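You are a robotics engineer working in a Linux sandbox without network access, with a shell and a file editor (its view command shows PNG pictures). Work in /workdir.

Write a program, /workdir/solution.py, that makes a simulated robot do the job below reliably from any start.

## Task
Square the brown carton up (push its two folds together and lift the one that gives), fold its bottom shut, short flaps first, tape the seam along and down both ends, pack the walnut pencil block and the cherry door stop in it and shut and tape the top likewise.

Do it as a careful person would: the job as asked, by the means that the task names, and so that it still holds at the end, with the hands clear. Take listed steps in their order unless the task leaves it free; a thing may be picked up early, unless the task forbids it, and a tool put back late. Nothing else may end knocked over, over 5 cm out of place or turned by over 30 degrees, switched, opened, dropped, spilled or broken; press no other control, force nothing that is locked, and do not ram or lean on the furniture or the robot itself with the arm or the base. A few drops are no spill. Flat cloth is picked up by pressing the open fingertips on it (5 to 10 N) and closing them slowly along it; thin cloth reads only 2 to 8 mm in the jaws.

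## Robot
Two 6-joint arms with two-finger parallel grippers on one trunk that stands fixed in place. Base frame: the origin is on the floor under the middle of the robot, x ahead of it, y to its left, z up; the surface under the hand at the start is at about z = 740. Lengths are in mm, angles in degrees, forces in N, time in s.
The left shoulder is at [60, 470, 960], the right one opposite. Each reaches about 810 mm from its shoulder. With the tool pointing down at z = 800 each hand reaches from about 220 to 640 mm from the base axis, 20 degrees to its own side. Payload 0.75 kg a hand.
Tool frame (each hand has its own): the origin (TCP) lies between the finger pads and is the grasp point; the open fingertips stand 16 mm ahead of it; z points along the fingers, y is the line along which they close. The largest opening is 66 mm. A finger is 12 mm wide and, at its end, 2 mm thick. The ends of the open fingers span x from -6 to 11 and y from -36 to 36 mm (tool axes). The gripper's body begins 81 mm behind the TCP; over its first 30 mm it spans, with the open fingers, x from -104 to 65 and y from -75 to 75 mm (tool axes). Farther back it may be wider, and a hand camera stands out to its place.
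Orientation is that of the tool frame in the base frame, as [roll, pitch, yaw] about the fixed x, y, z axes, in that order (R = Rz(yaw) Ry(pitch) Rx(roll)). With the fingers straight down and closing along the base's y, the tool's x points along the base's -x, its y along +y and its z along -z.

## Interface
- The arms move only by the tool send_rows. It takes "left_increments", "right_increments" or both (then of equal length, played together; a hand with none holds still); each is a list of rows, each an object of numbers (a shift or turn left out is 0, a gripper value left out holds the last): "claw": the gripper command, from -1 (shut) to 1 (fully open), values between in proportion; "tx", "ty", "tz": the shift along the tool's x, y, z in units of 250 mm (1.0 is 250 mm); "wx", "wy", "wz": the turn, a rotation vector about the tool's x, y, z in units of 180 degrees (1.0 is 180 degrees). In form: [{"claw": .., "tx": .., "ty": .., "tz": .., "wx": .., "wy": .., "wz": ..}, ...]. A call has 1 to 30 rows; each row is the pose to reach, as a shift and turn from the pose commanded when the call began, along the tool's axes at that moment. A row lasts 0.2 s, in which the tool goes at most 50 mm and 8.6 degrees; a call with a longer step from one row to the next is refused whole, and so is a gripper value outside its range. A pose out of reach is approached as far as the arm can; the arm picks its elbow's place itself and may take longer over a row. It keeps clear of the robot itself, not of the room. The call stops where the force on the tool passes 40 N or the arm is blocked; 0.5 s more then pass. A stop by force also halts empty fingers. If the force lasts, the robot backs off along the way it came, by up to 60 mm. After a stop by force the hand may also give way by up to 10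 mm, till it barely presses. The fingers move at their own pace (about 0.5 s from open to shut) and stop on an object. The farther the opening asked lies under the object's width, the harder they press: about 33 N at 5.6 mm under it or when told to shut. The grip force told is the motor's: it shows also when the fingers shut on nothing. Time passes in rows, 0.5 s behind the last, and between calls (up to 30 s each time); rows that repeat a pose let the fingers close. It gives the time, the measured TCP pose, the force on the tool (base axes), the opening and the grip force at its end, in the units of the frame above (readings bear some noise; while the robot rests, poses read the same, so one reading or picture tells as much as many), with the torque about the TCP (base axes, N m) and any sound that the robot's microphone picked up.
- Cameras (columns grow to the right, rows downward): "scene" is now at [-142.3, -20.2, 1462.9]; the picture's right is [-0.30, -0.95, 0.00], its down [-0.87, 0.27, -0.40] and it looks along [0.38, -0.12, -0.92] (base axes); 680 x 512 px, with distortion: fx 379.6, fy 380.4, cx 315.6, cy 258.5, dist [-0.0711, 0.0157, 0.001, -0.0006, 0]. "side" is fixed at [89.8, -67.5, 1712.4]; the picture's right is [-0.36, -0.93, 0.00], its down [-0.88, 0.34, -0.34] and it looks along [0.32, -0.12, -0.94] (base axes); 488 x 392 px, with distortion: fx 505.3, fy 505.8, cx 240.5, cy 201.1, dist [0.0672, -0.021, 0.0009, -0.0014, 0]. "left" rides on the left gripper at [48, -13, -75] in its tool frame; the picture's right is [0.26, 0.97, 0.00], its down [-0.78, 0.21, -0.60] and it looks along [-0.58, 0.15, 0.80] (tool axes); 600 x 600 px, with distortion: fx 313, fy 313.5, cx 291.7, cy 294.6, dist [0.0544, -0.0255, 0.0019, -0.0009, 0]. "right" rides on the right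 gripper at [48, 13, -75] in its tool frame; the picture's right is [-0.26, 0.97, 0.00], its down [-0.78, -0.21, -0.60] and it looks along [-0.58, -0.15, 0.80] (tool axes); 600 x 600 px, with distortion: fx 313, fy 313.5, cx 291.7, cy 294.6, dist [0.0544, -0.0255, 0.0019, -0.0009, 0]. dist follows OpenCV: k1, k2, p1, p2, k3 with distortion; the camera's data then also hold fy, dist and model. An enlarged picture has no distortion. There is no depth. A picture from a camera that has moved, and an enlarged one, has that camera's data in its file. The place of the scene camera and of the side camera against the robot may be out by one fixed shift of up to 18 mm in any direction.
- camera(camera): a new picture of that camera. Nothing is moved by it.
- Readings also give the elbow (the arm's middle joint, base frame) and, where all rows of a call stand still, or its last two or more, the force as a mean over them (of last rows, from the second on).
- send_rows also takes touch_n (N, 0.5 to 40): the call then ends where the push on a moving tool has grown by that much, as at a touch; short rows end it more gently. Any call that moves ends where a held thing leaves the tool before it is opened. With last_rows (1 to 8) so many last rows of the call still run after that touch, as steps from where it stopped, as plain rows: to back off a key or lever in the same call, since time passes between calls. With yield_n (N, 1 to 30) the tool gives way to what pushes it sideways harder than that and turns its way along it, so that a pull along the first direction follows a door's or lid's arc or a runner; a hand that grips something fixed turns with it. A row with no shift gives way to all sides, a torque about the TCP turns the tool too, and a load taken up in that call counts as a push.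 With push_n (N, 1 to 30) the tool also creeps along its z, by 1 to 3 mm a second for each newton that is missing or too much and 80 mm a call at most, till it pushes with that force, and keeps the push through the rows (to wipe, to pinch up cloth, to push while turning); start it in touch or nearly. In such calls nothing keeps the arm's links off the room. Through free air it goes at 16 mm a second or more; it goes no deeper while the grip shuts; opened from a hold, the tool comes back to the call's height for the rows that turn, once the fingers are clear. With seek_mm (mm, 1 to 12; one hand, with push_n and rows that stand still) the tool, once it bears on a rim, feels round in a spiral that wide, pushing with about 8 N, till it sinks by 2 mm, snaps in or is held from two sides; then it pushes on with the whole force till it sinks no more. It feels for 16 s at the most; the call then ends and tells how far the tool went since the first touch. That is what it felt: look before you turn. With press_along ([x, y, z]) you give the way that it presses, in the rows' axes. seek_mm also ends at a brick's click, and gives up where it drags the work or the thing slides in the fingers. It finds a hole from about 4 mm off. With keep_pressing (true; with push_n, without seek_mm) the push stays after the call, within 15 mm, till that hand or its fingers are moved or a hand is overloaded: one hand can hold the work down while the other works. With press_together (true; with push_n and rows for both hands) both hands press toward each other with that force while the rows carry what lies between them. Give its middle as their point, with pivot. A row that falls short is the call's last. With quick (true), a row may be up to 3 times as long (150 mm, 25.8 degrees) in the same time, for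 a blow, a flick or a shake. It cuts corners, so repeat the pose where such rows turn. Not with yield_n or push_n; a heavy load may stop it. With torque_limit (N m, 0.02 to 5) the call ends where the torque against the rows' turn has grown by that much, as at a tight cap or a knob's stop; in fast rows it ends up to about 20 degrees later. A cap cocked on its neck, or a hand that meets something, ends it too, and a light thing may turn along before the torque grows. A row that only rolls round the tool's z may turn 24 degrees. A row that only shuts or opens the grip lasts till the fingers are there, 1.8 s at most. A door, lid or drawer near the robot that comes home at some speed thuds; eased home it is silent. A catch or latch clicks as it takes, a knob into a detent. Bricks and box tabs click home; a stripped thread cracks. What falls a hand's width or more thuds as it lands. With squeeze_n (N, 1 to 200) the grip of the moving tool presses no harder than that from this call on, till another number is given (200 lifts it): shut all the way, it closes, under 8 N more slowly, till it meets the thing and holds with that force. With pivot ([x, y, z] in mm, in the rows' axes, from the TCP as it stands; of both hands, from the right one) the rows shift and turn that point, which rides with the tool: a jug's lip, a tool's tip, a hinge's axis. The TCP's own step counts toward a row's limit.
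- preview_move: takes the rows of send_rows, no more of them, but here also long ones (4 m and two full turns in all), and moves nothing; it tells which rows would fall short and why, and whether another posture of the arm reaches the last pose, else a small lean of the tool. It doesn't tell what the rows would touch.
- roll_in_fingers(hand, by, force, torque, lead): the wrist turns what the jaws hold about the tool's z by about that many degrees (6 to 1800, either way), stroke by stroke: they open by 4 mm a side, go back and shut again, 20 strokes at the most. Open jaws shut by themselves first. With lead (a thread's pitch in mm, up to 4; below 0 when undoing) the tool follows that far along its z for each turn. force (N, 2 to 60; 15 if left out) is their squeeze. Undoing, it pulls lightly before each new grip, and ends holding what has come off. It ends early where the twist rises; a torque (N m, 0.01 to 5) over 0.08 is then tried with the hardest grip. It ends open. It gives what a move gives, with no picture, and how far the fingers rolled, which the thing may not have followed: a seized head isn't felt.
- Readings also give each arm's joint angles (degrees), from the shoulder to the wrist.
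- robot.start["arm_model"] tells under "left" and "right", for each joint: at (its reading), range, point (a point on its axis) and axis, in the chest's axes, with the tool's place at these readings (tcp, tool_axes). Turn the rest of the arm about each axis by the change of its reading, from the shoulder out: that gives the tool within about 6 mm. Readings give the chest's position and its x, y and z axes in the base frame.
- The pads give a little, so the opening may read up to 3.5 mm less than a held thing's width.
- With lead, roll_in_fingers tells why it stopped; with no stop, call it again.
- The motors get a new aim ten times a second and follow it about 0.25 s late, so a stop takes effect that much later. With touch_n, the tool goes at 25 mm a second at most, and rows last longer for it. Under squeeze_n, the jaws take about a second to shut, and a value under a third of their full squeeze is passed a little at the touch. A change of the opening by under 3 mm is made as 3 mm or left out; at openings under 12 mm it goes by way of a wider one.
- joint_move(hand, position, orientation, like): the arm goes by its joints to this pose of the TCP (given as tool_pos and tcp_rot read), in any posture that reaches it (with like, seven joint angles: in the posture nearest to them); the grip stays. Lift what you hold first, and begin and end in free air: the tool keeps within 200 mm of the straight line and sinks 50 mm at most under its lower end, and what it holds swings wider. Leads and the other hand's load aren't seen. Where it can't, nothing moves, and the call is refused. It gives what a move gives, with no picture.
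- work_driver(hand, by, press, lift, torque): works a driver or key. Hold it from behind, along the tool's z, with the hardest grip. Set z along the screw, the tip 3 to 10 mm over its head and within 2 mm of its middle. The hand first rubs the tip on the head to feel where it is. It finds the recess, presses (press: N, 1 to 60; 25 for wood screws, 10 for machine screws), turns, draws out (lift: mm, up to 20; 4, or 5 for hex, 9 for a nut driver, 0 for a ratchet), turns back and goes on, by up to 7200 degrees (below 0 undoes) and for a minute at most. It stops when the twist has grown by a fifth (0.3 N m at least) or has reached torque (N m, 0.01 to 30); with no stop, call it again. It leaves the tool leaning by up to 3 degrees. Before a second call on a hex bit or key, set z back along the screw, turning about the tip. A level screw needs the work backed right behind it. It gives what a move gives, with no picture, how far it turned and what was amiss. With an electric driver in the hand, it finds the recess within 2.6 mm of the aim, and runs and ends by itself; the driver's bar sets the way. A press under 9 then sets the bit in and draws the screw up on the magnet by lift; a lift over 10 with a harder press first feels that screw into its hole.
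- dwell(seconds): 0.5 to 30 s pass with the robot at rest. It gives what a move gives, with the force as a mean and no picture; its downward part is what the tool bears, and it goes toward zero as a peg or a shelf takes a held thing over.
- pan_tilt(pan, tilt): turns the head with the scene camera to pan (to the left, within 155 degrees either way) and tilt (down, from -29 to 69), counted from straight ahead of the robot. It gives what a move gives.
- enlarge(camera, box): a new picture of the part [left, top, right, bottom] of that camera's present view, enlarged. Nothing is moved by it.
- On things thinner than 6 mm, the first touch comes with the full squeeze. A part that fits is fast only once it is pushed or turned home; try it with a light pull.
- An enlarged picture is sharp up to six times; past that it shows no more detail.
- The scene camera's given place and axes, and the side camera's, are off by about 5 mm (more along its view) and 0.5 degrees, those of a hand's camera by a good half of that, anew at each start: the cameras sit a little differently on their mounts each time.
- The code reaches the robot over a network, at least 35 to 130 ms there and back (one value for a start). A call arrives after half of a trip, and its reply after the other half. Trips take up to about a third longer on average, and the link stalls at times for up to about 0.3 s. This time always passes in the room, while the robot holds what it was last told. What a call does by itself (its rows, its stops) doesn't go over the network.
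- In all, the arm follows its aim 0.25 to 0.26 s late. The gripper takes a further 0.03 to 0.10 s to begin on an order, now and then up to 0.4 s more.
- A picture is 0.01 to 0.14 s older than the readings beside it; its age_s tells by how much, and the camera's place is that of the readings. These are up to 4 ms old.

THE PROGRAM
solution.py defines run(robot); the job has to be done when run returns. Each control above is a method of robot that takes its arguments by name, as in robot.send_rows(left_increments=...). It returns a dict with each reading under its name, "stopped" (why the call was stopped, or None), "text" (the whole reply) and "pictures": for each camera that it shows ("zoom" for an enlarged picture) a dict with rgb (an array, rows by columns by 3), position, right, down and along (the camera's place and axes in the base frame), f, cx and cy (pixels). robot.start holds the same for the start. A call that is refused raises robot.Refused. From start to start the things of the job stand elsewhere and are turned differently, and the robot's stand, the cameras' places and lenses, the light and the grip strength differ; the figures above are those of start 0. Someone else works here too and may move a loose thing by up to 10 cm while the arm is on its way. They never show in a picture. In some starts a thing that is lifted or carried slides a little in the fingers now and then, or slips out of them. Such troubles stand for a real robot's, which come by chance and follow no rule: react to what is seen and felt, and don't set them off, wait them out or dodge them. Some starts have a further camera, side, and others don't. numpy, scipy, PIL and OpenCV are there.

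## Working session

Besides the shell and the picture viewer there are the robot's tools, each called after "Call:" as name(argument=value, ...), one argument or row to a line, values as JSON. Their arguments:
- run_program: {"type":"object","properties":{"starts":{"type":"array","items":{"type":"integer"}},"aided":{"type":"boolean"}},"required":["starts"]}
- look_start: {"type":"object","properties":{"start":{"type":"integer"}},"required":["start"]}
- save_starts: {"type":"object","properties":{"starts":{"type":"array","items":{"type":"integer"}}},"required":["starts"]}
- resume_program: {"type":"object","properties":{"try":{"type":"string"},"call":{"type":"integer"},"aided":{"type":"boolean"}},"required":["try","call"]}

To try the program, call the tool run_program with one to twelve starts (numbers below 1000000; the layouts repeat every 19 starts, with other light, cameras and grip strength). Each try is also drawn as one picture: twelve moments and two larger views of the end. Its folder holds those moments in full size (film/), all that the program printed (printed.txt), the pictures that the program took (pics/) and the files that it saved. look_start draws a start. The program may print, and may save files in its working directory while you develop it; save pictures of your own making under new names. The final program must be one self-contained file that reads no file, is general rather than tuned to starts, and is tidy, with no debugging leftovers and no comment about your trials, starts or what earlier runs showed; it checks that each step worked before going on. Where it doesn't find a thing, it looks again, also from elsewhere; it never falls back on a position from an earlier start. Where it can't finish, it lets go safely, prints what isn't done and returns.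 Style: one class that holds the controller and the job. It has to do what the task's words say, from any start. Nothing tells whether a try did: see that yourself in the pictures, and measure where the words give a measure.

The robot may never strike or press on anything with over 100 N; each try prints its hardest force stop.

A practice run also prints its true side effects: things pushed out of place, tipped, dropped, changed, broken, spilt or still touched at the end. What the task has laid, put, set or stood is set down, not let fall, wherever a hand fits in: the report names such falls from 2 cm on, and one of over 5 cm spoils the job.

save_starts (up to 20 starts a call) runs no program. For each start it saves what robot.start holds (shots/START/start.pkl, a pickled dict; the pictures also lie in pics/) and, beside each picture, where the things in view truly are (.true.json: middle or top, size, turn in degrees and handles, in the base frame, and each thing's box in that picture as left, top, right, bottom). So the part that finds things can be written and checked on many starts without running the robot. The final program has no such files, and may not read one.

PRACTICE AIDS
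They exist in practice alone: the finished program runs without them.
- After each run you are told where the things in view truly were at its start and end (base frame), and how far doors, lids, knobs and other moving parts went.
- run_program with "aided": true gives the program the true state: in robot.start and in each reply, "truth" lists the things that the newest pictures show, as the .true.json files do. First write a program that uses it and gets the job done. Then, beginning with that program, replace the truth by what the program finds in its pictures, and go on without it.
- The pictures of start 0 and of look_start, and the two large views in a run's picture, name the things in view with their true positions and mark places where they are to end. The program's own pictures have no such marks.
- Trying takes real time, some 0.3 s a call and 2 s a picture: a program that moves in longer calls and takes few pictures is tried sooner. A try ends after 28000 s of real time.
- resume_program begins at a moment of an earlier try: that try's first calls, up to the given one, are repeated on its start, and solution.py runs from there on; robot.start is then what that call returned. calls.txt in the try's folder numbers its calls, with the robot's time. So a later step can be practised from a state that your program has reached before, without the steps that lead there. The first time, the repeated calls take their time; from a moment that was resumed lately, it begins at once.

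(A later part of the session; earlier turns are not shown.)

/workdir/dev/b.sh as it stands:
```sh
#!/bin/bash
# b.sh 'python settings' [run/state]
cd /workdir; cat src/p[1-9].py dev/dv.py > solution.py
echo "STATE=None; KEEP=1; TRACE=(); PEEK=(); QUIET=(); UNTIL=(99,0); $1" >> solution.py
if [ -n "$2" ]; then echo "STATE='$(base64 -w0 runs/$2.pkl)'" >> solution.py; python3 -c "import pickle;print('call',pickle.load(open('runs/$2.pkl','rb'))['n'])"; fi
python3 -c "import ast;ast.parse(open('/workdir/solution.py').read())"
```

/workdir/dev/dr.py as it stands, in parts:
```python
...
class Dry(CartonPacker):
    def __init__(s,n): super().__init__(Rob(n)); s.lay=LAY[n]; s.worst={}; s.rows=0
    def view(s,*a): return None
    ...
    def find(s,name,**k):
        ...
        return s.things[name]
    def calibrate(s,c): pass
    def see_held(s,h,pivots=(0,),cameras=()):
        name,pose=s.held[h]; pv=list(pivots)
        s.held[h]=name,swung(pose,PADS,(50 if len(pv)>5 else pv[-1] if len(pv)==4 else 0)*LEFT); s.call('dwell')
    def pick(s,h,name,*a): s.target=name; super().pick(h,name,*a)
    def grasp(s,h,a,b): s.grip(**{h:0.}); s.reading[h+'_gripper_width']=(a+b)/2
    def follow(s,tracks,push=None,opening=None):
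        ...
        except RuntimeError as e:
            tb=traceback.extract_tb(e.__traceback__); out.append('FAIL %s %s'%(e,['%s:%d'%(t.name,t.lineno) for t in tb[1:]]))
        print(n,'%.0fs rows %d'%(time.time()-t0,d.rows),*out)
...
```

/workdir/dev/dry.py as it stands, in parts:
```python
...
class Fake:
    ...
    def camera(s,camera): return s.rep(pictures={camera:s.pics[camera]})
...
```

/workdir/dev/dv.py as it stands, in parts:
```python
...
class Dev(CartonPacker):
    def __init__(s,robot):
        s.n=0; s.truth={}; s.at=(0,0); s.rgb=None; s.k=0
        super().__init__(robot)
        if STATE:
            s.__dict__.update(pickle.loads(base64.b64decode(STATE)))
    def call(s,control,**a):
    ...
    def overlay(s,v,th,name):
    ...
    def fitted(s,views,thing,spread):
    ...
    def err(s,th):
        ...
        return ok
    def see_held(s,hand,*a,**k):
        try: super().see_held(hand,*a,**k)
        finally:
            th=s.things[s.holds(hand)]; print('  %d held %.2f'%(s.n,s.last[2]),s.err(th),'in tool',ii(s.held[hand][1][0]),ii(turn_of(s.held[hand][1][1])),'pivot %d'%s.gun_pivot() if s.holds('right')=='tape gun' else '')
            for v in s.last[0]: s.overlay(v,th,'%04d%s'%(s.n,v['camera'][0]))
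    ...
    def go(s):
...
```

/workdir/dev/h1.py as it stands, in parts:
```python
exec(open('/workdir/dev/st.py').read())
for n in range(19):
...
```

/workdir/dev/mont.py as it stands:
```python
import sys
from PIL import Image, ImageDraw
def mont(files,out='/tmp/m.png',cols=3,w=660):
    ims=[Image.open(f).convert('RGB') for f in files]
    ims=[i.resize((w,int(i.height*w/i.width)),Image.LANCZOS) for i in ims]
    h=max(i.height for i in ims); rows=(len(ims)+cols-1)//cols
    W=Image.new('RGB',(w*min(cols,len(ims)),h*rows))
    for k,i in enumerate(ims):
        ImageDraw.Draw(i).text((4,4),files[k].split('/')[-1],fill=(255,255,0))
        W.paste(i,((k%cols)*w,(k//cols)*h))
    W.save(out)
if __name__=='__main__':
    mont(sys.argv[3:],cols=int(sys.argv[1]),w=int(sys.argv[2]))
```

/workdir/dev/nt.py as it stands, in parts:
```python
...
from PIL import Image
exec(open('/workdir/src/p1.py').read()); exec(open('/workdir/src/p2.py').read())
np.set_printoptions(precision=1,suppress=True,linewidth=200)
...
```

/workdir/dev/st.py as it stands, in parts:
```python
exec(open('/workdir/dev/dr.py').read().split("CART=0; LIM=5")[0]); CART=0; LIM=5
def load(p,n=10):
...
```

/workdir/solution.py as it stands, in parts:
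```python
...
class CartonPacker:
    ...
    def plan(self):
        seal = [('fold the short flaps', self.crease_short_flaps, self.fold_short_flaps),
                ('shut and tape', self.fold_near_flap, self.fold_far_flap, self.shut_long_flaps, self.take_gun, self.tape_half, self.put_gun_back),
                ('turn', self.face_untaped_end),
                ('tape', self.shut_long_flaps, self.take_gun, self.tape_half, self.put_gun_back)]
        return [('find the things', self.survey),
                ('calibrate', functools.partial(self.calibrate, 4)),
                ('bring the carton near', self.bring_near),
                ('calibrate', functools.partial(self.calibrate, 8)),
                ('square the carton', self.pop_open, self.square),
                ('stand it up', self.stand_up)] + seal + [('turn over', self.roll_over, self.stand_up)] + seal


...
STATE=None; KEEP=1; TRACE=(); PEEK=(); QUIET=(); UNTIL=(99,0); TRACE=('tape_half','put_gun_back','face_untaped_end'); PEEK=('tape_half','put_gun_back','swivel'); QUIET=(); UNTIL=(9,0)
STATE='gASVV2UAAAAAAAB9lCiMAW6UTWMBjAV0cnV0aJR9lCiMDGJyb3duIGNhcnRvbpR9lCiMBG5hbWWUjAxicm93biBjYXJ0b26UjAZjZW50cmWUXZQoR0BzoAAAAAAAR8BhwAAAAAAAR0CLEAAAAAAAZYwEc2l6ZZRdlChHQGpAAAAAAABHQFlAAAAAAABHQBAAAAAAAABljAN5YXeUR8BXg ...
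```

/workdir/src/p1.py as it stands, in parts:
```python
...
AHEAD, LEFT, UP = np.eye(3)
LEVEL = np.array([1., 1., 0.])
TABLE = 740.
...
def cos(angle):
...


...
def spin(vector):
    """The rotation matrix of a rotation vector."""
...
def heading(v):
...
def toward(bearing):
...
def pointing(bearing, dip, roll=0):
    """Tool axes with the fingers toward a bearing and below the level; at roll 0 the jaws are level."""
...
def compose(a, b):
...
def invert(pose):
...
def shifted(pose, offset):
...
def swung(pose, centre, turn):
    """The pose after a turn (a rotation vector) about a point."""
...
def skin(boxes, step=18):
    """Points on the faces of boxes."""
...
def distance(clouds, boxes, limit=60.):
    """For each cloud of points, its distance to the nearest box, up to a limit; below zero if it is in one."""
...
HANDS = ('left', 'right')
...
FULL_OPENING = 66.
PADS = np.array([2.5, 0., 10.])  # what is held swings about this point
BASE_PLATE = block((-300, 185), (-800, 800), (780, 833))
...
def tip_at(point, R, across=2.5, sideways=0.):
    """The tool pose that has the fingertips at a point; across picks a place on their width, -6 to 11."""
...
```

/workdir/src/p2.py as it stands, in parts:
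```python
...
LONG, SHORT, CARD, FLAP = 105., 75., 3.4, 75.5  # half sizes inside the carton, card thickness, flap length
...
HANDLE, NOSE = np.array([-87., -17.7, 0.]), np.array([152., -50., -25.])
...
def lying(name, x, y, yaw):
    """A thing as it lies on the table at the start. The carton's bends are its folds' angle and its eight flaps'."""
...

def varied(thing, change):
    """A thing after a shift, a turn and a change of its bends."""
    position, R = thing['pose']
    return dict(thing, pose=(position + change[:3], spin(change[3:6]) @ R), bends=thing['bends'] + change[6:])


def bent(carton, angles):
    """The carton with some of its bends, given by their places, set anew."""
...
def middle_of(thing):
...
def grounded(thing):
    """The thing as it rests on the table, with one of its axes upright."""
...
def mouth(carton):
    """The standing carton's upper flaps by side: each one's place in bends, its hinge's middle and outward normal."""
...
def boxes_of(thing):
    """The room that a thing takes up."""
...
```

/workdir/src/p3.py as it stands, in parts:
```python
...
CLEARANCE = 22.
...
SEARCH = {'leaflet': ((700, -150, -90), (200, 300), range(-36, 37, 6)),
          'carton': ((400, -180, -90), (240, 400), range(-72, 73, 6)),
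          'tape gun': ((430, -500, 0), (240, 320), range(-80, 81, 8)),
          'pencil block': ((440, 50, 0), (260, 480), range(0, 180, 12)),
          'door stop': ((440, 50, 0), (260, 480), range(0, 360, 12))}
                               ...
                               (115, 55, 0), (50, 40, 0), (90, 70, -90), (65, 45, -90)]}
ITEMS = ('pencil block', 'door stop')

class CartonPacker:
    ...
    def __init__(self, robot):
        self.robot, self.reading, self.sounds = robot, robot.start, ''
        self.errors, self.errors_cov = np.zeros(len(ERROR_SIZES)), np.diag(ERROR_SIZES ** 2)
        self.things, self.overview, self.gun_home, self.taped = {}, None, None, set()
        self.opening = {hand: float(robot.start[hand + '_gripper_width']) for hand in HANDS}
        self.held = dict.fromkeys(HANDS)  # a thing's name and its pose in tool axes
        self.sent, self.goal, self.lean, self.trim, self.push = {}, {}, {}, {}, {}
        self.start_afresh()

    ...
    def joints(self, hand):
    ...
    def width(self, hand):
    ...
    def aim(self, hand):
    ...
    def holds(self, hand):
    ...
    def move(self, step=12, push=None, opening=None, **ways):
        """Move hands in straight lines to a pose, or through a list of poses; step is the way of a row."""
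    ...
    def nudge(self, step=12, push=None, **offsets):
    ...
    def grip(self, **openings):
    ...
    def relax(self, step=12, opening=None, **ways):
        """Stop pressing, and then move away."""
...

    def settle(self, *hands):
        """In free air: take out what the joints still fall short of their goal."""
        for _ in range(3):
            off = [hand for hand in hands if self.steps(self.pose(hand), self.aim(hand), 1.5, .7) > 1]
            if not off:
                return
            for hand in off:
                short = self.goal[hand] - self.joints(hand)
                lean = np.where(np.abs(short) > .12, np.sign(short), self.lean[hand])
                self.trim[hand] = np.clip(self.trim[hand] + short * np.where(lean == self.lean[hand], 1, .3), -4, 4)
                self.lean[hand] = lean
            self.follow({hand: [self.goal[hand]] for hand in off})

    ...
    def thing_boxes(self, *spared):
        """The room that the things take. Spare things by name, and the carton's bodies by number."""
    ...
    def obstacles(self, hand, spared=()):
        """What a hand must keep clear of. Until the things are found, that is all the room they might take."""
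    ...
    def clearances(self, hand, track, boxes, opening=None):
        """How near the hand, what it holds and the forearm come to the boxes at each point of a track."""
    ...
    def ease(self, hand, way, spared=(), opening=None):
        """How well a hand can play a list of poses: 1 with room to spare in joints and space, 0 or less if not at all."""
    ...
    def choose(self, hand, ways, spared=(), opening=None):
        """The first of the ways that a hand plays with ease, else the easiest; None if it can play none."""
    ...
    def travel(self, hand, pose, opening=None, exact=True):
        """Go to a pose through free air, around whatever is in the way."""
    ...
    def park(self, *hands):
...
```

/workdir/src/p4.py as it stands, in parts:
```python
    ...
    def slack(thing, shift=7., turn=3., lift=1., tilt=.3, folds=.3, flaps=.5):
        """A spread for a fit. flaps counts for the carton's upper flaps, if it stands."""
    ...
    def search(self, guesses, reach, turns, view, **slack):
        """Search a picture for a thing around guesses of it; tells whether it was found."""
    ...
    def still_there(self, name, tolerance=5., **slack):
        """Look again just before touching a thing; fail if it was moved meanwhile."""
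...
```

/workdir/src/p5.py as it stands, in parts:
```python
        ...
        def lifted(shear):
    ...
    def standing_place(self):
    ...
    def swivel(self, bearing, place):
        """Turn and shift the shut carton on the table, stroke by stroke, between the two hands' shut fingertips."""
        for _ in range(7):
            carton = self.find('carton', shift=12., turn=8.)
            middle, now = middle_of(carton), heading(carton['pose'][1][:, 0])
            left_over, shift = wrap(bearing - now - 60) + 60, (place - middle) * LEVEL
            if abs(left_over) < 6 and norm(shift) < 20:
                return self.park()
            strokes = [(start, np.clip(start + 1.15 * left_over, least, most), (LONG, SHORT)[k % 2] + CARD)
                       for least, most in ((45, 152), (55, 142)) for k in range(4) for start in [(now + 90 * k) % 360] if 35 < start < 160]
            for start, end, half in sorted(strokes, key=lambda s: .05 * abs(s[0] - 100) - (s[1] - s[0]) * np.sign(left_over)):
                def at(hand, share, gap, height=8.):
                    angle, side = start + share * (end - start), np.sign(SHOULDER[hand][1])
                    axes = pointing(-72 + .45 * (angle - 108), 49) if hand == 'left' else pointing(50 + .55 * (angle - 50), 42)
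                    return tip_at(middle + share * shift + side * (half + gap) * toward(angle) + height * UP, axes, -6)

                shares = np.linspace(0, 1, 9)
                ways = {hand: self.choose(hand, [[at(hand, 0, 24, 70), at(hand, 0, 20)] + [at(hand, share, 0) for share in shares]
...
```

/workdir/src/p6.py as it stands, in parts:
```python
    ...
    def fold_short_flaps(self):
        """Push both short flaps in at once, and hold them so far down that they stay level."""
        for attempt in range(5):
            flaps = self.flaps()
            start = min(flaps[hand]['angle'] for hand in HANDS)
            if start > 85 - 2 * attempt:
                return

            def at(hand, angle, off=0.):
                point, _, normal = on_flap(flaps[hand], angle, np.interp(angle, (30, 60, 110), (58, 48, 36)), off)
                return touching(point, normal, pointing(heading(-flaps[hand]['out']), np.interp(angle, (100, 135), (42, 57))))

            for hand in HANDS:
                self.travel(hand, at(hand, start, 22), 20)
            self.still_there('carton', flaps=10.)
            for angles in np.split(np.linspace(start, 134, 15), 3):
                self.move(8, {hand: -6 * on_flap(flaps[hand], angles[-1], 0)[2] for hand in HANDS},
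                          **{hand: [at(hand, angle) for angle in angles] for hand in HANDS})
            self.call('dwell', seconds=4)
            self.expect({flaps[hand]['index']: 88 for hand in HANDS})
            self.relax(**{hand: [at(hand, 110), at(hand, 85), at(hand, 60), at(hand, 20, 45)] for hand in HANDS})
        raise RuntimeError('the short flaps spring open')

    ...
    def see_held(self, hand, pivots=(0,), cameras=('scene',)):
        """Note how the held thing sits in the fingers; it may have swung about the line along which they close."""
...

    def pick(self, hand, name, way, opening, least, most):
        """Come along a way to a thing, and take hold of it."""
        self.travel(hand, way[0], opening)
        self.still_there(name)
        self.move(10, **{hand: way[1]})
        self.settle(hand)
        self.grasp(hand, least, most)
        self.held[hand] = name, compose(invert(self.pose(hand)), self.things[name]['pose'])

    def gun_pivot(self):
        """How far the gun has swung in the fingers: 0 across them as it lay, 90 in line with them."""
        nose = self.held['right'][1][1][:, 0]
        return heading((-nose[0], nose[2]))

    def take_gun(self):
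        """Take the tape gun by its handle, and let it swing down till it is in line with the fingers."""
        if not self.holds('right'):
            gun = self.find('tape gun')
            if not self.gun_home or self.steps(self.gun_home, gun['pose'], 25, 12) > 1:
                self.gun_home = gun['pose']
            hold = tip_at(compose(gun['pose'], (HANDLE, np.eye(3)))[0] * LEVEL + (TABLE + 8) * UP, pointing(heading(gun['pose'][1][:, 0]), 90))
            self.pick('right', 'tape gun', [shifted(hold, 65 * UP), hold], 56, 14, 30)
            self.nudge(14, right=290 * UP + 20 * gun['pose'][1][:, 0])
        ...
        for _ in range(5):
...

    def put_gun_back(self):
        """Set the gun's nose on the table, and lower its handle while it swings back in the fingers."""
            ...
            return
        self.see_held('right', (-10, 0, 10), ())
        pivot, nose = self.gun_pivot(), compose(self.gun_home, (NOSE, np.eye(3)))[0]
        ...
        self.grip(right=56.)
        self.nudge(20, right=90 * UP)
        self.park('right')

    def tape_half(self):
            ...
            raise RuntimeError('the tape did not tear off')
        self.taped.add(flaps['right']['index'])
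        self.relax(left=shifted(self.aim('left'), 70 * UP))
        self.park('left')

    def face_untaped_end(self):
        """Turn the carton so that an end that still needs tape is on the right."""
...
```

```bash
cd /workdir; cat > src/p7.py <<'E'

    # ------------------------------------------------------------ packing

    @staticmethod
    def taking(item, along, height, turn, dip=90, lean=0):
        """The poses above and at an item for a grip across it; turn is from its length to where the fingers point."""
        position, R = item['pose']
        bearing = heading(R[:, 0]) + turn
        axes = spin(lean * toward(bearing)) @ pointing(bearing, dip)
        hold = tip_at((position + along * R[:, 0]) * LEVEL + (TABLE + height + 6 * cos(dip)) * UP, axes)
        return [shifted(hold, 30 * UP - 25 * axes[:, 2]), hold]

    def packing_grip(self, item):
        """The right hand's way to a grip from straight above at an item's end; None if it has none with room to spare."""
        name = item['name']
        way = self.choose('right', (self.taking(item, end, 23, 180 * (end < 0)) for end in ITEMS[name][1:]), (name,), FULL_OPENING)
        return way if way and self.ease('right', way, (name,), FULL_OPENING) > .6 else None

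    def handy_places(self, item):
        """Poses on the table at which the right hand can take an item for packing."""
        others, (position, R) = self.thing_boxes(item['name']) + [BASE_PLATE], item['pose']
        for x, y in sorted(itertools.product(range(250, 351, 20), range(-20, 121, 20)), key=lambda at: math.dist(at, (270, 40))):
            for turn in sorted(range(-180, 180, 30), key=abs):
                moved = dict(item, pose=(np.array([x, y, position[2]]), spin(turn * UP) @ R))
                if distance([skin(boxes_of(moved))], others)[0] > 25 and self.packing_grip(moved):
                    yield moved['pose']

    def hand_over(self, item):
        """Set an item down within the right hand's reach."""
        name, balance, places = item['name'], ITEMS[item['name']][0], list(itertools.islice(self.handy_places(item), 24))
        slants = sorted(itertools.product((90, 70, 55, 42), (0, 10, -10, 20, -20), (0, 10, -10, 20, -20)),
                        key=lambda s: (90 - s[0]) / 3 + abs(s[1]) + 1.3 * abs(s[2]))
        for least, hand, (dip, skew, lean), turn in itertools.product((.7, .2), HANDS, slants, (0, 180)):
            way = self.taking(item, balance, 13, turn + skew, dip, lean)
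            if self.ease(hand, way, (name, 'table'), FULL_OPENING) < least:
                continue
            hold = compose(invert(item['pose']), self.taking(item, balance, 13, turn, dip)[1])
            ends = ([shifted(end, 50 * UP), end] for place in places for end in [compose(place, hold)])
            end = self.choose(hand, ends, (name, 'table'), FULL_OPENING)
            if end:
                break
        else:
            raise RuntimeError('the %s is out of reach' % name)
        self.pick(hand, name, way, FULL_OPENING, 26, 50, balance * AHEAD)
        self.nudge(10, **{hand: 45 * UP})
        self.set_down(hand, end[1])

    def set_down(self, hand, pose):
        """Bring a held item to the table with the hand at about this pose, and let go."""
        name, held = self.held[hand]
        item = dict(self.things[name], pose=compose(pose, held))
        pose = compose(grounded(item)['pose'], invert(held))
        self.travel(hand, shifted(pose, 45 * UP))
        self.check_hold(hand)
        self.move(7, {hand: -3 * UP}, **{hand: pose})
        self.held[hand] = None
        self.relax(12, {hand: FULL_OPENING}, **{hand: [pose, pose, shifted(pose, 45 * UP - 30 * pose[1][:, 2])]})
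        self.park(hand)

    def lower_in(self, name):
        """Lower the held item into the carton, beside what is in it, till its free end rests on the bottom.
        The hand only just fits between the flaps, so it goes in at the middle and then to the side."""
        flaps, side = self.flaps(), -1 if self.packed else 1
        far, left = flaps['far']['out'], flaps['left']['out']
        wall = flaps['far']['hinge'] * LEVEL + TABLE * UP

        def at(dip, inset, aside, height):
            return tip_at(wall - inset * far + side * aside * left + height * UP, pointing(heading(far), dip))

        first, last = (16, 22) if self.packed else (0, 26)
        way = self.choose('right', ([at(dip, inset, first, 265), at(dip, inset, first, 92), at(dip, inset, last, 84), at(dip, inset, last, 63)]
                                    for dip in (68, 72) for inset in (37, 41)), (2, 3, 4, 5, 6, 7, 8, 9, 10, 11, 'table'), 44)
        if not way:
            raise RuntimeError('the hand does not fit into the carton')
        self.travel('right', way[0])
        self.still_there('carton')
        self.check_hold('right')
        self.move(10, right=way[1])
        self.settle('right')
        self.move(5, right=way[2:])
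        self.check_hold('right')
        self.held['right'] = None
        self.grip(right=FULL_OPENING)
        self.move(12, right=way[2::-1])

    def lies_inside(self, name):
        """Look into the carton with the right hand's camera."""
        carton = self.find('carton')
        middle = middle_of(carton) * LEVEL + TABLE * UP
        self.travel('right', tip_at(middle + 215 * UP, pointing(heading(mouth(carton)['far']['out']), 105)), FULL_OPENING, False)
        guesses = [dict(guess, pose=shifted(guess['pose'], 2 * CARD * UP)) for guess in ways_to_lie(name, *middle[:2], 0)]
        return self.search(guesses, (32, 80), SEARCH[name][2], self.view('right'), tilt=4.)

    def pack(self):
        """Put the items into the carton, the nearer one first."""
        for name in sorted(set(ITEMS) - self.packed, key=lambda name: self.things[name]['pose'][0][0]):
            if name in self.lifted and self.lies_inside(name):
                self.packed.add(name)
                continue
            self.park()
            self.find('carton')
            if not self.packing_grip(self.find(name)):
                self.hand_over(self.things[name])
            way = self.packing_grip(self.find(name, shift=12., turn=8.))
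            if not way:
                raise RuntimeError('the %s is out of reach' % name)
            self.pick('right', name, way, FULL_OPENING, 26, 50)
            self.lifted.add(name)
            self.nudge(10, right=50 * UP)
            self.lower_in(name)
            if not self.lies_inside(name):
                raise RuntimeError('the %s is not in the carton' % name)
            self.packed.add(name)
        for name in ITEMS:
            self.things.pop(name, None)
        self.park()
E
cat > src/p9.py <<'E'

    # ------------------------------------------------------------ the job

    def withdraw(self, hand):
        """Take a hand away from what it touches; what it truly holds, it keeps."""
        if self.width(hand) < 12:
            self.held[hand] = None
        pinching = not self.held[hand] and not self.opening[hand] and self.width(hand) > .8
        self.follow({hand: [self.joints(hand)] * 3}, {hand: np.zeros(3)}, {hand: self.width(hand) + 26} if pinching else None)
        start = self.aim(hand)
        if self.clearances(hand, [self.goal[hand]], self.obstacles(hand))[0] < CLEARANCE:
            ways = [[start, shifted(start, up * UP - back * start[1][:, 2])] for back, up in ((70, 10), (50, 50), (0, 80), (40, 130), (30, 0))]
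            tracks = [tracks[hand] for tracks in (self.tracks({hand: way}, 12) for way in ways) if tracks]
            if tracks:
                self.follow({hand: max(tracks, key=lambda track: np.minimum(self.clearances(hand, track, self.obstacles(hand)), 30).mean())})

    def put_away(self):
        """Set down what the hands hold, and take them clear."""
        if self.holds('right') == 'tape gun':
            self.put_gun_back()
        for hand in HANDS:
            if self.held[hand]:
                self.set_down(hand, self.taken_at[hand])
        self.park()

    def back_off(self):
        """After a mishap: come clear of everything, as far as that can be done."""
        for step in [functools.partial(self.withdraw, hand) for hand in ('right', 'left')] + [self.put_away] * 2:
            try:
                step()
            except (RuntimeError, self.robot.Refused) as trouble:
                print('While backing off:', trouble)

    def plan(self):
        """The stages of the job. Each step first looks at what is left to do, so a stage can be begun again."""
        def sealing(end):
            tape = (self.shut_long_flaps, self.take_gun, self.tape_half)
            return [('fold the short %s flaps' % end, self.crease_short_flaps, self.fold_short_flaps),
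                    ('shut the %s and tape half of it' % end, self.fold_near_flap, self.fold_far_flap, *tape),
                    ('put the tape gun back', self.put_away),
                    ('tape the other half of the %s' % end, self.face_untaped_end, *tape),
                    ('put the tape gun back', self.put_away)]

        return [('find the things', self.survey),
                ('calibrate the arms roughly', functools.partial(self.calibrate, 4)),
                ('bring the carton within reach', self.bring_near),
                ('calibrate the arms', functools.partial(self.calibrate, 8)),
                ('square the carton up', self.pop_open, self.square),
                ('stand the carton on its top', self.stand_up),
                *sealing('bottom'),
                ('turn the carton over', self.roll_over, self.stand_up),
                ('pack the pencil block and the door stop', self.pack),
                *sealing('top')]

    def run(self):
        stages = self.plan()
        for k, (words, *steps) in enumerate(stages):
            for _ in range(ATTEMPTS):
                try:
                    for step in steps:
                        step()
                    break
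                except (RuntimeError, self.robot.Refused) as trouble:
                    print('Trying to %s: %s' % (words, trouble))
                    self.back_off()
            else:
                print('Not done: ' + '; '.join(stage[0] for stage in stages[k:]))
                return
        print('The carton is packed and taped.')
E
python3 - <<'E'
p=open('src/p3.py').read()
p=p.replace("ITEMS = ('pencil block', 'door stop')","# Along each item: where it balances, and the ends by which it is lowered into the carton\nITEMS = {'pencil block': (0., -39., 39.), 'door stop': (-30., -44.)}\nATTEMPTS = 4")
p=p.replace("self.things, self.overview, self.gun_home, self.taped = {}, None, None, set()","self.things, self.overview, self.gun_home, self.taken_at = {}, None, None, {}\n        self.taped, self.lifted, self.packed = set(), set(), set()")
p=p.replace("""    def settle(self, *hands):""","""    def check_hold(self, hand):
        if self.width(hand) < 12:
            raise RuntimeError('the %s has slipped out of the hand' % self.holds(hand))

    def settle(self, *hands):""")
open('src/p3.py','w').write(p)
p=open('src/p2.py').read()
p=p.replace("def varied(thing, change):",'''def ways_to_lie(name, x, y, yaw):
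    """A thing as it lies at the start, and on the other sides on which it may come down if it falls."""
    thing = lying(name, x, y, yaw)
    position, R = thing['pose']
    rolls = {'pencil block': (90,), 'door stop': (90, -90), 'tape gun': (180,)}.get(name, ())
    return [thing] + [grounded(dict(thing, pose=(position, R @ spin(roll * AHEAD)))) for roll in rolls]


def varied(thing, change):''')
open('src/p2.py','w').write(p)
p=open('src/p6.py').read()
a=p.index("    def pick(self"); b=p.index("    def gun_pivot")
p=p[:a]+'''    def pick(self, hand, name, way, opening, least, most, centre=np.zeros(3)):
        """Come along a way to a thing, and take hold of it. The jaws turn it square, with the given centre between them."""
        self.travel(hand, way[0], opening)
        self.still_there(name)
        self.move(10, **{hand: way[1]})
        self.settle(hand)
        self.grasp(hand, least, most)
        pose = compose(invert(self.pose(hand)), self.things[name]['pose'])
        across = pose[1][:, np.abs(pose[1][1]).argmax()]
        pose = swung(pose, PADS, np.degrees(np.cross(across * np.sign(across[1]), LEFT)))
        self.held[hand], self.taken_at[hand] = (name, shifted(pose, -LEFT * (pose[0] + pose[1] @ centre))), way[1]

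'''+p[b:]
p=p.replace("[shifted(hold, 65 * UP), hold], 56, 14, 30)","[shifted(hold, 65 * UP), hold], 56, 14, 30, HANDLE)")
p=p.replace("""        if not self.holds('right'):
            return
        self.see_held('right', (-10, 0, 10), ())""","""        self.see_held('right', (-10, 0, 10), ())""")
p=p.replace("""        self.nudge(20, right=90 * UP)
        self.park('right')
""","""        self.nudge(20, right=90 * UP)
""")
p=p.replace("""        self.taped.add(flaps['right']['index'])
        self.relax(left=shifted(self.aim('left'), 70 * UP))
        self.park('left')
""","""        self.relax(left=shifted(self.aim('left'), 70 * UP))
        self.park('left')
        self.taped.add(flaps['right']['index'])
""")
open('src/p6.py','w').write(p)
p=open('src/p5.py').read()
p=p.replace("for least, most in ((45, 152), (55, 142)) for k","for least, most in ((45, 152), (55, 142), (55, 130)) for k")
open('src/p5.py','w').write(p)
p=open('dev/dr.py').read()
p=p.replace("    def calibrate(s,c): pass\n","    def calibrate(s,c): pass\n    def search(s,g,*a,**k): s.things[g[0]['name']]=g[0]; return True\n")
p=p.replace("s.target=name; super().pick(h,name,*a)","s.target=name; super().pick(h,name,*a); s.log.append('%s%s'%(h[0],name[0]))").replace("s.worst={}; s.rows=0","s.worst={}; s.rows=0; s.log=[]").replace("*out)","*out,*[l for l in d.log if l!='rt'])")
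open('dev/dr.py','w').write(p)
E
cat > dev/h2.py <<'E'
# packing only
exec(open('/workdir/dev/st.py').read()); allw={}
for n in eval(sys.argv[1]):
    d=Dry(n); t0=time.time(); msg=''
    for k in SEARCH: d.find(k)
    d.park(); c=bent(d.things['carton'],{0:90,1:90,2:90,3:90,4:90}); c['pose']=(c['pose'][0],np.array([[0,0,-1.],[1,0,0],[0,-1,0]])@spin(180*AHEAD)); c=grounded(c)
    d.things['carton']=dict(c,pose=shifted(c['pose'],(d.standing_place()-middle_of(c))*LEVEL))
    try: d.pack()
    except RuntimeError as e: msg='FAIL %s %s'%(e,['%s:%d'%(t.name,t.lineno) for t in traceback.extract_tb(e.__traceback__)[1:]])
    print(n,'%.0fs'%(time.time()-t0),*d.log,msg)
    for k,v in d.worst.items(): allw.setdefault(k,[]).append((round(v),n))
for k,v in allw.items(): print(*k,len(v),sorted(v)[:4])
E
python3 dev/h2.py 'range(19)' | cut -c1-170
```

```text
0 5s ld rd lp rp FAIL the hand does not fit into the carton ['pack:1697', 'lower_in:1661']
1 4s ld rd lp rp FAIL the hand does not fit into the carton ['pack:1697', 'lower_in:1661']
2 6s ld rd lp rp FAIL the hand does not fit into the carton ['pack:1697', 'lower_in:1661']
3 5s ld rd lp rp FAIL the hand does not fit into the carton ['pack:1697', 'lower_in:1661']
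4 5s ld rd lp rp FAIL the hand does not fit into the carton ['pack:1697', 'lower_in:1661']
5 4s ld rd lp rp FAIL the hand does not fit into the carton ['pack:1697', 'lower_in:1661']
6 6s ld rd lp rp FAIL the hand does not fit into the carton ['pack:1697', 'lower_in:1661']
7 5s ld rd lp rp FAIL the hand does not fit into the carton ['pack:1697', 'lower_in:1661']
8 5s ld rd lp rp FAIL the hand does not fit into the carton ['pack:1697', 'lower_in:1661']
9 5s ld rd lp rp FAIL the hand does not fit into the carton ['pack:1697', 'lower_in:1661']
10 5s ld rd lp rp FAIL the hand does not fit into the carton ['pack:1697', 'lower_in:1661']
11 5s ld rd lp rp FAIL the hand does not fit into the carton ['pack:1697', 'lower_in:1661']
12 6s ld rd lp rp FAIL the hand does not fit into the carton ['pack:1697', 'lower_in:1661']
13 5s ld rd lp rp FAIL the hand does not fit into the carton ['pack:1697', 'lower_in:1661']
14 5s ld rd lp rp FAIL the hand does not fit into the carton ['pack:1697', 'lower_in:1661']
15 5s ld rd lp rp FAIL the hand does not fit into the carton ['pack:1697', 'lower_in:1661']
16 7s ld rd lp rp FAIL the hand does not fit into the carton ['pack:1697', 'lower_in:1661']
17 5s ld rd lp rp FAIL the hand does not fit into the carton ['pack:1697', 'lower_in:1661']
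18 5s ld rd lp rp FAIL the hand does not fit into the carton ['pack:1697', 'lower_in:1661']
pick:2 r joint 2 [(4, 1), (5, 5)]
pick:4 l joint 1 [(3, 6)]
pick:6 l joint 1 [(3, 6)]
hand_over:17 l joint 1 [(3, 6)]
```

```bash
cd /workdir; python3 - <<'E'
p=open('src/p7.py').read()
a=p.index("        flaps, side = self.flaps()"); b=p.index("        self.travel('right', way[0])\n        self.still_there('carton')")
p=p[:a]+'''        flaps = self.flaps()
        far, left, wall = flaps['far']['out'], flaps['left']['out'], flaps['far']['hinge'] * LEVEL + TABLE * UP
        taken = sum((self.things[other]['pose'][0] - wall) @ left for other in self.packed)
        first, last = -np.sign(taken) * np.array([16, 22]) if self.packed else (0, 26)
        way = [tip_at(wall - 37 * far + aside * left + height * UP, pointing(heading(far), 68))
               for aside, height in ((first, 265), (first, 92), (last, 84), (last, 63))]
'''+p[b:]
open('src/p7.py','w').write(p)
p=open('dev/dv.py').read()
p=p.replace("            s.__dict__.update(pickle.loads(base64.b64decode(STATE)))","            s.__dict__.update(pickle.loads(base64.b64decode(STATE))); s.at=AT or s.at")
p=p.replace("    def see_held(s,hand","""    def search(s,guesses,reach,turns,view,**k):
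        ok=super().search(guesses,reach,turns,view,**k); name=guesses[0]['name']
        print('  %d search %s %s'%(s.n,name,'%.2f '%s.fitted([view],s.things[name],s.slack(s.things[name],.1,.1,.1,.1))[1]+s.err(s.things[name]) if ok else 'FAIL'))
        if view['camera']!='scene' or not ok:
            pickle.dump(dict(views=[dict(view,log=None)],guesses=guesses,errors=s.errors,things=s.things),open('q%04d.pkl'%s.n,'wb')); s.overlay(view,s.things[name] if ok else guesses[0],'%04d%s'%(s.n,view['camera'][0]))
        return ok
    def see_held(s,hand""")
open('dev/dv.py','w').write(p)
E
sed -i 's/STATE=None;/STATE=None; AT=None;/' dev/b.sh
python3 dev/h2.py '[0,6,14]' | cut -c1-170
dev/b.sh "TRACE=('tape_half','roll_over','pack'); PEEK=('roll_over','lower_in','set_down'); QUIET=(); AT=(9,1); UNTIL=(13,0)" 070_start10/s_9_0
```

```text
0 6s ld rd lp rp 
6 7s ld rd lp rp 
14 6s ld rd lp rp 
lower_in:12 r things 3 [(-5, 0), (-5, 6), (-5, 14)]
lower_in:14 r things 3 [(-17, 0), (-17, 6), (-17, 14)]
pick:4 l joint 1 [(3, 6)]
pick:6 l joint 1 [(3, 6)]
hand_over:17 l joint 1 [(3, 6)]
lower_in:9 r joint 1 [(2, 14)]
call 492
```

Call:
resume_program(
  try="070_start10",
  call=492,
  aided=true,
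)

```text
start 10: the program ran to its end; ended at 1055 s after 78 calls; force stops 1, the hardest at 44 N; side effects: order right is still touched; order left is still touched; picture: runs/071_start10/film.png
truly, at the start (base frame, mm): brown carton middle [396.0, -148.0, 742.0], turned -96.0 degrees; walnut pencil block middle [483.0, 112.0, 759.0], turned 60.0 degrees; brown carton inside top [351.0, -143.0, 818.0], turned -96.0 degrees; cherry door stop middle [347.0, 109.0, 757.0], turned 14.0 degrees; brown carton back wall middle [381.0, -297.0, 751.0], turned to 178.0 degrees (shut 90.0, open 0.0); brown carton left wall middle [399.0, -118.0, 748.0], turned to 2.0 degrees (shut 90.0, open 0.0); brown carton left bottom flap middle [314.0, -109.0, 748.0], turned to 0.0 degrees (shut 90.0, open 0.0); brown carton back bottom flap middle [293.0, -288.0, 751.0], turned to 0.0 degrees (shut 90.0, open 0.0); brown carton front bottom flap middle [307.0, -139.0, 742.0], turned to 0.0 degrees (shut 90.0, open 0.0); brown carton back top flap middle [469.0, -306.0, 751.0], turned to 0.0 degrees (shut 90.0, open 0.0); brown carton left top flap middle [483.0, -126.0, 748.0], turned to 0.0 degrees (shut 90.0, open 0.0); brown carton front top flap middle [484.0, -156.0, 742.0], turned to 0.0 degrees (shut 90.0, open 0.0); carton leaflet middle [714.0, -190.0, 873.0], turned -99.0 degrees; red tape gun middle [428.0, -499.0, 769.0], turned -1.0 degrees; blue buffing cloth middle [601.0, 355.0, 758.0], its own corners [[492.0, 326.0, 741.0], [600.0, 352.0, 741.0], [721.0, 422.0, 741.0], [624.0, 291.0, 741.0]], 26% lying open
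truly, at the end (base frame, mm): brown carton middle [488.0, -145.0, 866.0], turned 94.0 degrees; walnut pencil block middle [483.0, 112.0, 759.0], turned 60.0 degrees; brown carton inside top [411.0, -150.0, 911.0], turned 94.0 degrees; cherry door stop middle [347.0, 109.0, 757.0], turned 14.0 degrees; brown carton left bottom flap middle [416.0, -217.0, 913.0], turned to 90.0 degrees (shut 90.0, open 0.0); brown carton right bottom flap middle [406.0, -80.0, 913.0], turned to 90.0 degrees (shut 90.0, open 0.0); brown carton left wall middle [418.0, -255.0, 866.0], turned to 88.7 degrees (shut 90.0, open 0.0); brown carton right wall middle [404.0, -42.0, 866.0], turned to 88.7 degrees (shut 90.0, open 0.0); brown carton back bottom flap middle [372.0, -150.0, 917.0], turned to 90.3 degrees (shut 90.0, open 0.0); brown carton front bottom flap middle [450.0, -148.0, 917.0], turned to 90.3 degrees (shut 90.0, open 0.0); brown carton back wall middle [334.0, -152.0, 866.0], turned to 91.3 degrees (shut 90.0, open 0.0); brown carton left top flap middle [418.0, -254.0, 782.0], turned to 1.4 degrees (shut 90.0, open 0.0); brown carton right top flap middle [404.0, -41.0, 782.0], turned to -1.4 degrees (shut 90.0, open 0.0); brown carton back top flap middle [335.0, -152.0, 778.0], turned to 1.1 degrees (shut 90.0, open 0.0); brown carton front top flap middle [486.0, -146.0, 778.0], turned to 3.3 degrees (shut 90.0, open 0.0); red tape gun middle [436.0, -499.0, 769.0], turned -1.0 degrees
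truly, parts that move: brown carton back wall turns from 90 (shut) to 0 (open) degrees: 178 at the start, 91.2 to 178 on the way, 91.3 at the end; brown carton left wall turns from 90 (shut) to 0 (open) degrees: 2 at the start, 2 to 88.8 on the way, 88.7 at the end; brown carton left bottom flap turns from 90 (shut) to 0 (open) degrees: 0 at the start, 0 to 90.1 on the way, 90 at the end; brown carton back bottom flap turns from 90 (shut) to 0 (open) degrees: 0 at the start, 0 to 90.3 on the way, 90.3 at the end; brown carton front bottom flap turns from 90 (shut) to 0 (open) degrees: 0 at the start, 0 to 90.3 on the way, 90.3 at the end; brown carton back top flap turns from 90 (shut) to 0 (open) degrees: 0 at the start, 0 to 1.1 on the way, 1.1 at the end; brown carton left top flap turns from 90 (shut) to 0 (open) degrees: 0 at the start, 0 to 1.4 on the way, 1.4 at the end; brown carton front top flap turns from 90 (shut) to 0 (open) degrees: 0 at the start, 0 to 3.3 on the way, 3.3 at the end
:18 R[402,-141,930] o[3,-4,1] F[3,2,5] w21 
    531 heard: rip, rip, rip
    531 tape_half:21 R[407,-236,930] o[0,-4,0] F[4,3,5] w21 
    532 heard: rip
    532 tape_half:22 R[408,-253,930] o[-1,-5,0] F[3,1,4] w21 
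    533 tape_half:25 R[404,-261,921] o[-5,-1,-7] F[0,0,-4] w21 
    534 tape_half:25 R[404,-256,921] o[-6,7,-4] F[0,0,-3] w22 
    535 heard: rip
    535 tape_half:25 R[410,-257,919] o[0,7,0] F[-2,-2,-5] w22 
    536 tape_half:26 R[410,-257,919] o[0,7,0] F[-2,-2,-4] w22 
    537 tape_half:26 R[412,-255,920] o[2,2,2] F[4,-8,-6] w22 
    538 heard: rip
    538 tape_half:28 R[412,-255,867] o[2,2,0] F[-1,-7,-2] w23 
    539 tape_half:29 R[413,-258,863] o[3,-1,-4] F[-2,1,-3] w23 
    540 tape_half:29 R[421,-327,865] o[5,0,-2] F[-3,3,-2] w23 
    541 heard: snap
    541 tape_half:32 R[424,-366,864] o[4,0,-3] F[-3,3,-3] w23 
    542 tape_half:35 L[392,-69,926] o[-1,1,1] F[-1,1,4] w66 
    543 tape_half:35 L[391,-71,997] o[-2,-1,1] F[1,-1,-2] w66 
== 10_0 put_away call 544 t 999 cpu 10
  545 held 0.19 at [454,-505,928] yaw 82 err [32,-3,11] -12 tilt 87/89 in tool [-28,18,97] [1,-102,0] pivot 78
== 11_0 roll_over call 555 t 1026 cpu 11
  556 see carton 0.72 at [400,-145,866] yaw 96 bends [89,93,91,90,111,2,1,0,0] true [89,90,90,90,90,1,1,0,0] err [9,1,1] [8,1,0]
  564 see carton 0.72 at [400,-145,866] yaw 96 bends [89,93,91,90,111,2,1,0,0] true [89,90,90,90,90,1,1,0,0] err [9,1,1] [8,1,0]
    566 roll_over:26 L[367,-35,860] o[1,0,1] F[-1,3,1] w66 R[387,-262,859] o[0,0,-2] F[0,0,1] w65 [89,90,90,90,90,1,1,0,0]
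    568 roll_over:27 L[368,-35,860] o[2,0,1] F[-3,13,1] w66 R[386,-262,858] o[-2,1,-2] F[1,-9,0] w65 [89,90,90,90,90,1,1,0,0]
STOP 569 stopped in row 23 (right hand): the force on the tool passed its limit at 44 N (the readings are from after the stop); the commanded pose is now the measured one
    ~~~~~~~~~~~~~~^^^^^^^^^^^^^^^^^^^^^
  File "solution.py", line 687, in follow
    self.play({hand: self.commands(hand, track + track[-1:] * (count - len(track)), push[hand]) for hand, track in tracks.items()})
    ~~~~~~~~~^^^^^^^^^^^^^^^^^^^^^^^^^^^^^^^^^^^^^^^^^^^^^^^^^^^^^^^^^^^^^^^^^^^^^^^^^^^^^^^^^^^^^^^^^^^^^^^^^^^^^^^^^^^^^^^^^^^^^^
  File "solution.py", line 707, in play
    raise RuntimeError('a move was stopped: ' + stopped)
RuntimeError: a move was stopped: stopped in row 23 (right hand): the force on the tool passed its limit at 44 N (the readings are from after the stop); the commanded pose is now the measured one

[89,90,90,90,90,3,1,1,-1]
```

```bash
cd /workdir/runs/071_start10; head -14 printed.txt | cut -c1-150; python3 ../../dev/mont.py 2 600 v0556s.jpg p0568.jpg fail.jpg v0545r.jpg
```

```text
== 9_1 shut_long_flaps call 492 t 907 cpu 1
  493 see carton 0.79 at [400,-146,866] yaw 96 bends [89,93,91,90,114,2,1,0,0] true [89,90,90,90,90,1,1,0,0] err [9,0,0] [9,0,0]
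  494 see carton 0.79 at [400,-146,866] yaw 96 bends [89,90,91,90,117,2,2,0,0] true [89,?,?,90,90,?,?,0,0] err [9,0,1] [8,0,0]
== 9_2 take_gun call 501 t 925 cpu 5
  502 see tape gun 0.63 at [445,-491,768] yaw 1 err [11,1,-1] 0 tilt 0/0
  505 see tape gun 0.62 at [445,-491,768] yaw 1 err [11,1,-1] 0 tilt 0/0
  510 held 0.53 at [395,-501,953] yaw -14 err [13,0,2] 0 tilt 85/86 in tool [-18,17,95] [0,-95,0] pivot 84
  512 held 0.52 at [403,-499,955] yaw -3 err [14,0,2] 0 tilt 81/81 in tool [-18,17,96] [0,-95,0] pivot 85
  514 held 0.51 at [410,-498,957] yaw 0 err [13,0,2] 0 tilt 76/77 in tool [-19,17,96] [0,-95,0] pivot 85
  516 held 0.48 at [418,-499,959] yaw 0 err [14,0,2] 1 tilt 72/72 in tool [-18,17,97] [0,-95,0] pivot 85
  518 held 0.54 at [419,-497,955] yaw 0 err [15,1,0] 1 tilt 72/73 in tool [-11,18,101] [0,-90,1] pivot 90
== 9_3 tape_half call 518 t 945 cpu 7
  519 see carton 0.83 at [400,-146,866] yaw 96 bends [89,93,91,90,111,2,1,0,0] true [89,90,90,90,90,1,1,0,0] err [9,0,1] [8,0,0]
  526 held 0.65 at [397,-139,1113] yaw 95 err [8,1,-1] -2 tilt 90/91 in tool [-7,17,101] [1,-89,1] pivot 90
```

View /tmp/m.png

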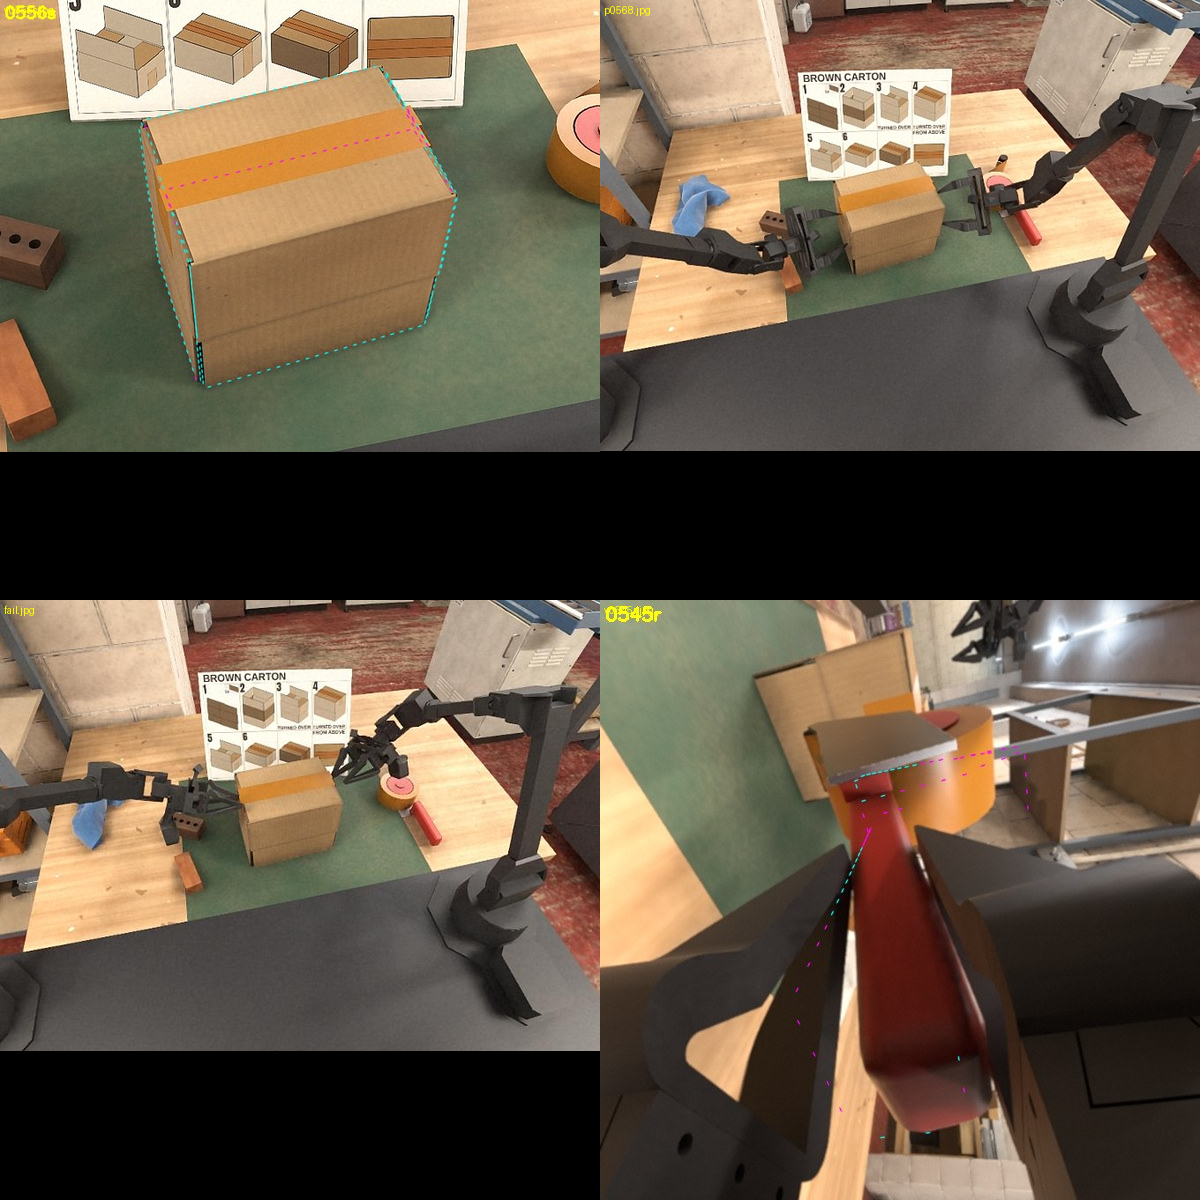

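```bash
cd /workdir; grep -l -i -E "flip|roll_?over|turn_?over" dev/e*.py | sort -V | tr '\n' ' '; for f in $(ls dev/e4[0-3].py); do echo "--- $f: $(head -3 $f | cut -c1-110 | tr '\n' '|')"; done; sed -n '569,570p' runs/071_start10/calls.txt | cut -c1-200; tail -4 runs/071_start10/calls.txt | cut -c1-200
```

```text
--- dev/e40.py: def run(robot):|    d=Dev(robot); todo=268-191|    d.go2(d.cmd['left'][0]+UP*30,d.cmd['right'][0]+UP*30)|
--- dev/e41.py: def run(robot):|    d=Dev(robot); look(d); O,B=box(d); O=O*[1,1,0]; u=unit(B[:,0]*[1,1,0]); u=u if u[1]<0 else -u; w=np.cross(|    d.v.update(O=O,u=u); d.v.pop('heard','')|
--- dev/e42.py: def run(robot):|    d=Dev(robot); look(d); O,B=box(d); O=O*[1,1,0]; u=unit(B[:,0]*[1,1,0]); u=u if u[1]<0 else -u; w=np.cross(|    d.v.update(O=O,u=u); d.v.pop('heard','')|
--- dev/e43.py: def run(robot):|    d=Dev(robot); rng=np.random.default_rng(int(abs(robot.start['left_tool_pos'][0])*10)); LOG=[]|    d.note(d.robot.pan_tilt(pan=-12,tilt=52))|
569 1054.6 s send_rows
570 1054.7 s camera
567 1049.4 s send_rows
568 1049.5 s camera
569 1054.6 s send_rows
570 1054.7 s camera
```

```bash
cd /workdir; for f in dev/e3[3-9].py dev/e42.py; do echo "--- $f: $(grep -E 'def |print' $f | head -3 | cut -c1-120 | tr '\n' '|')"; done; echo; cut -c1-230 dev/e42.py | head -30
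```

```text
--- dev/e33.py: def run(robot):|
--- dev/e34.py: def run(robot):|
--- dev/e35.py: def run(robot):|        br=max((1,-1),key=lambda b:rate('right',[(P,R),(P+UP*130,R)],b)); print('E',E,br,ik('right',P,R,br=br))|            d.go('right',P+e+UP*z,v=10); d.pic('scene'); g=d.truth['red tape gun']; print(z,g['centre'],g['yaw'],g['tilt|
--- dev/e36.py: def run(robot):|    def st(tag):|        print(tag,'nose dir in tool: x %.1f y %.1f twist %.1f'%tuple(np.degrees([math.atan2(T[0,0],T[2,0]),math.asin(T[1|
--- dev/e37.py: def run(robot):|    d.zoom('side',P(-80,0,0),70,'a'); d.save('edge'); pickle.dump(o,open('o.pkl','wb')); print(o)|
--- dev/e38.py: def run(robot):|    d.go('right',G(130,15,3),v=5); q=ik('right',*G(135,10,68),br=-1); print(q,ik('right',*d.cmd['right'],br=-1))|
--- dev/e39.py: def run(robot):|    def up(a,dz=0):|    jgo(d,'right',ik('right',*up(55,70),br=1),6); d.go('right',*[up(a,8) for a in range(55,-1,-5)],v=12,w=4); d.go('righ|
--- dev/e42.py: def run(robot):|    def tilt():|

def run(robot):
    d=Dev(robot); look(d); O,B=box(d); O=O*[1,1,0]; u=unit(B[:,0]*[1,1,0]); u=u if u[1]<0 else -u; w=np.cross(UP,u); P=lambda s,t,h:O+s*u+t*w+(916+h)*UP
    d.v.update(O=O,u=u); d.v.pop('heard','')
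    o=np.zeros(3); G=lambda s,z,al:gunat(d,P(s+o[0],o[1],z+o[2]),al,u); R=lambda t=None:roller(d,P,u,w,t)
    F=lambda:np.array([u,w,UP])@d.r['right_ft_force']
    def tilt():
        p,Rm=d.pose('right'); g=gunpose(d,Rm@d.v['Rt'])[1]; return np.degrees([g[:,2]@u,g[2,2]])
    for z in(58,46,36):
        d.go('right',G(-30,z,20),v=6); Y=R('air'); Gun(d).fit()
    for z in(24,14,6,-2,-10):
        d.go('right',G(-30,z,20),v=4); Y=R(z)
        if Y[2]<16: o[1]+=np.clip(tilt()[1]*3,-6,6)
        if abs(tilt()[1])>12: raise RuntimeError('tipped')
        if F()[2]>4 and Y[2]<16: break
    for s in(-5,25,60,90,104):
        d.go('right',G(s,z,20),v=6); Y=R(s); o[1]+=np.clip(tilt()[1]*3,-6,6); z-=np.clip(4-F()[2],-3,3)
        if abs(tilt()[1])>12: raise RuntimeError('tipped')
    d.zoom('side',P(20,0,0),70,'a'); d.pic('left','b'); d.v['o']=o.copy(); d.v['z']=z; d.save('end')
    d.go('right',G(120,z+6,20),G(134,4,20),v=4); Y=R('off')
    d.go('right',G(136,4,40),G(138,4,60),G(140,4,88),v=10,w=3); Y=R('tilted')
    for s in(138,134): Gun(d).fit(); o[:]=0; d.go('right',G(s,-6,88),v=5); R('set')
    d.zoom('side',P(80,0,0),50,'c'); d.v['o']=o.copy(); d.save('set')
    for s in(120,110,100,90):
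        d.go('right',G(s,-6,88),v=5); Y=R(s)
        if abs(tilt()[0])>12: raise RuntimeError('tipped')
        if F()[0]>7: break
    for z in(-25,-42,-60): d.go('right',G(s,z,88),v=5); Y=R(z)
    d.zoom('side',P(80,0,0),50,'d'); d.v['o']=o.copy(); d.save('down')
    for s in(125,160,200,240):
        d.go('right',G(s,-60,88),v=8,w=2.5); got='snap' in d.v.get('heard',''); R(s)
```

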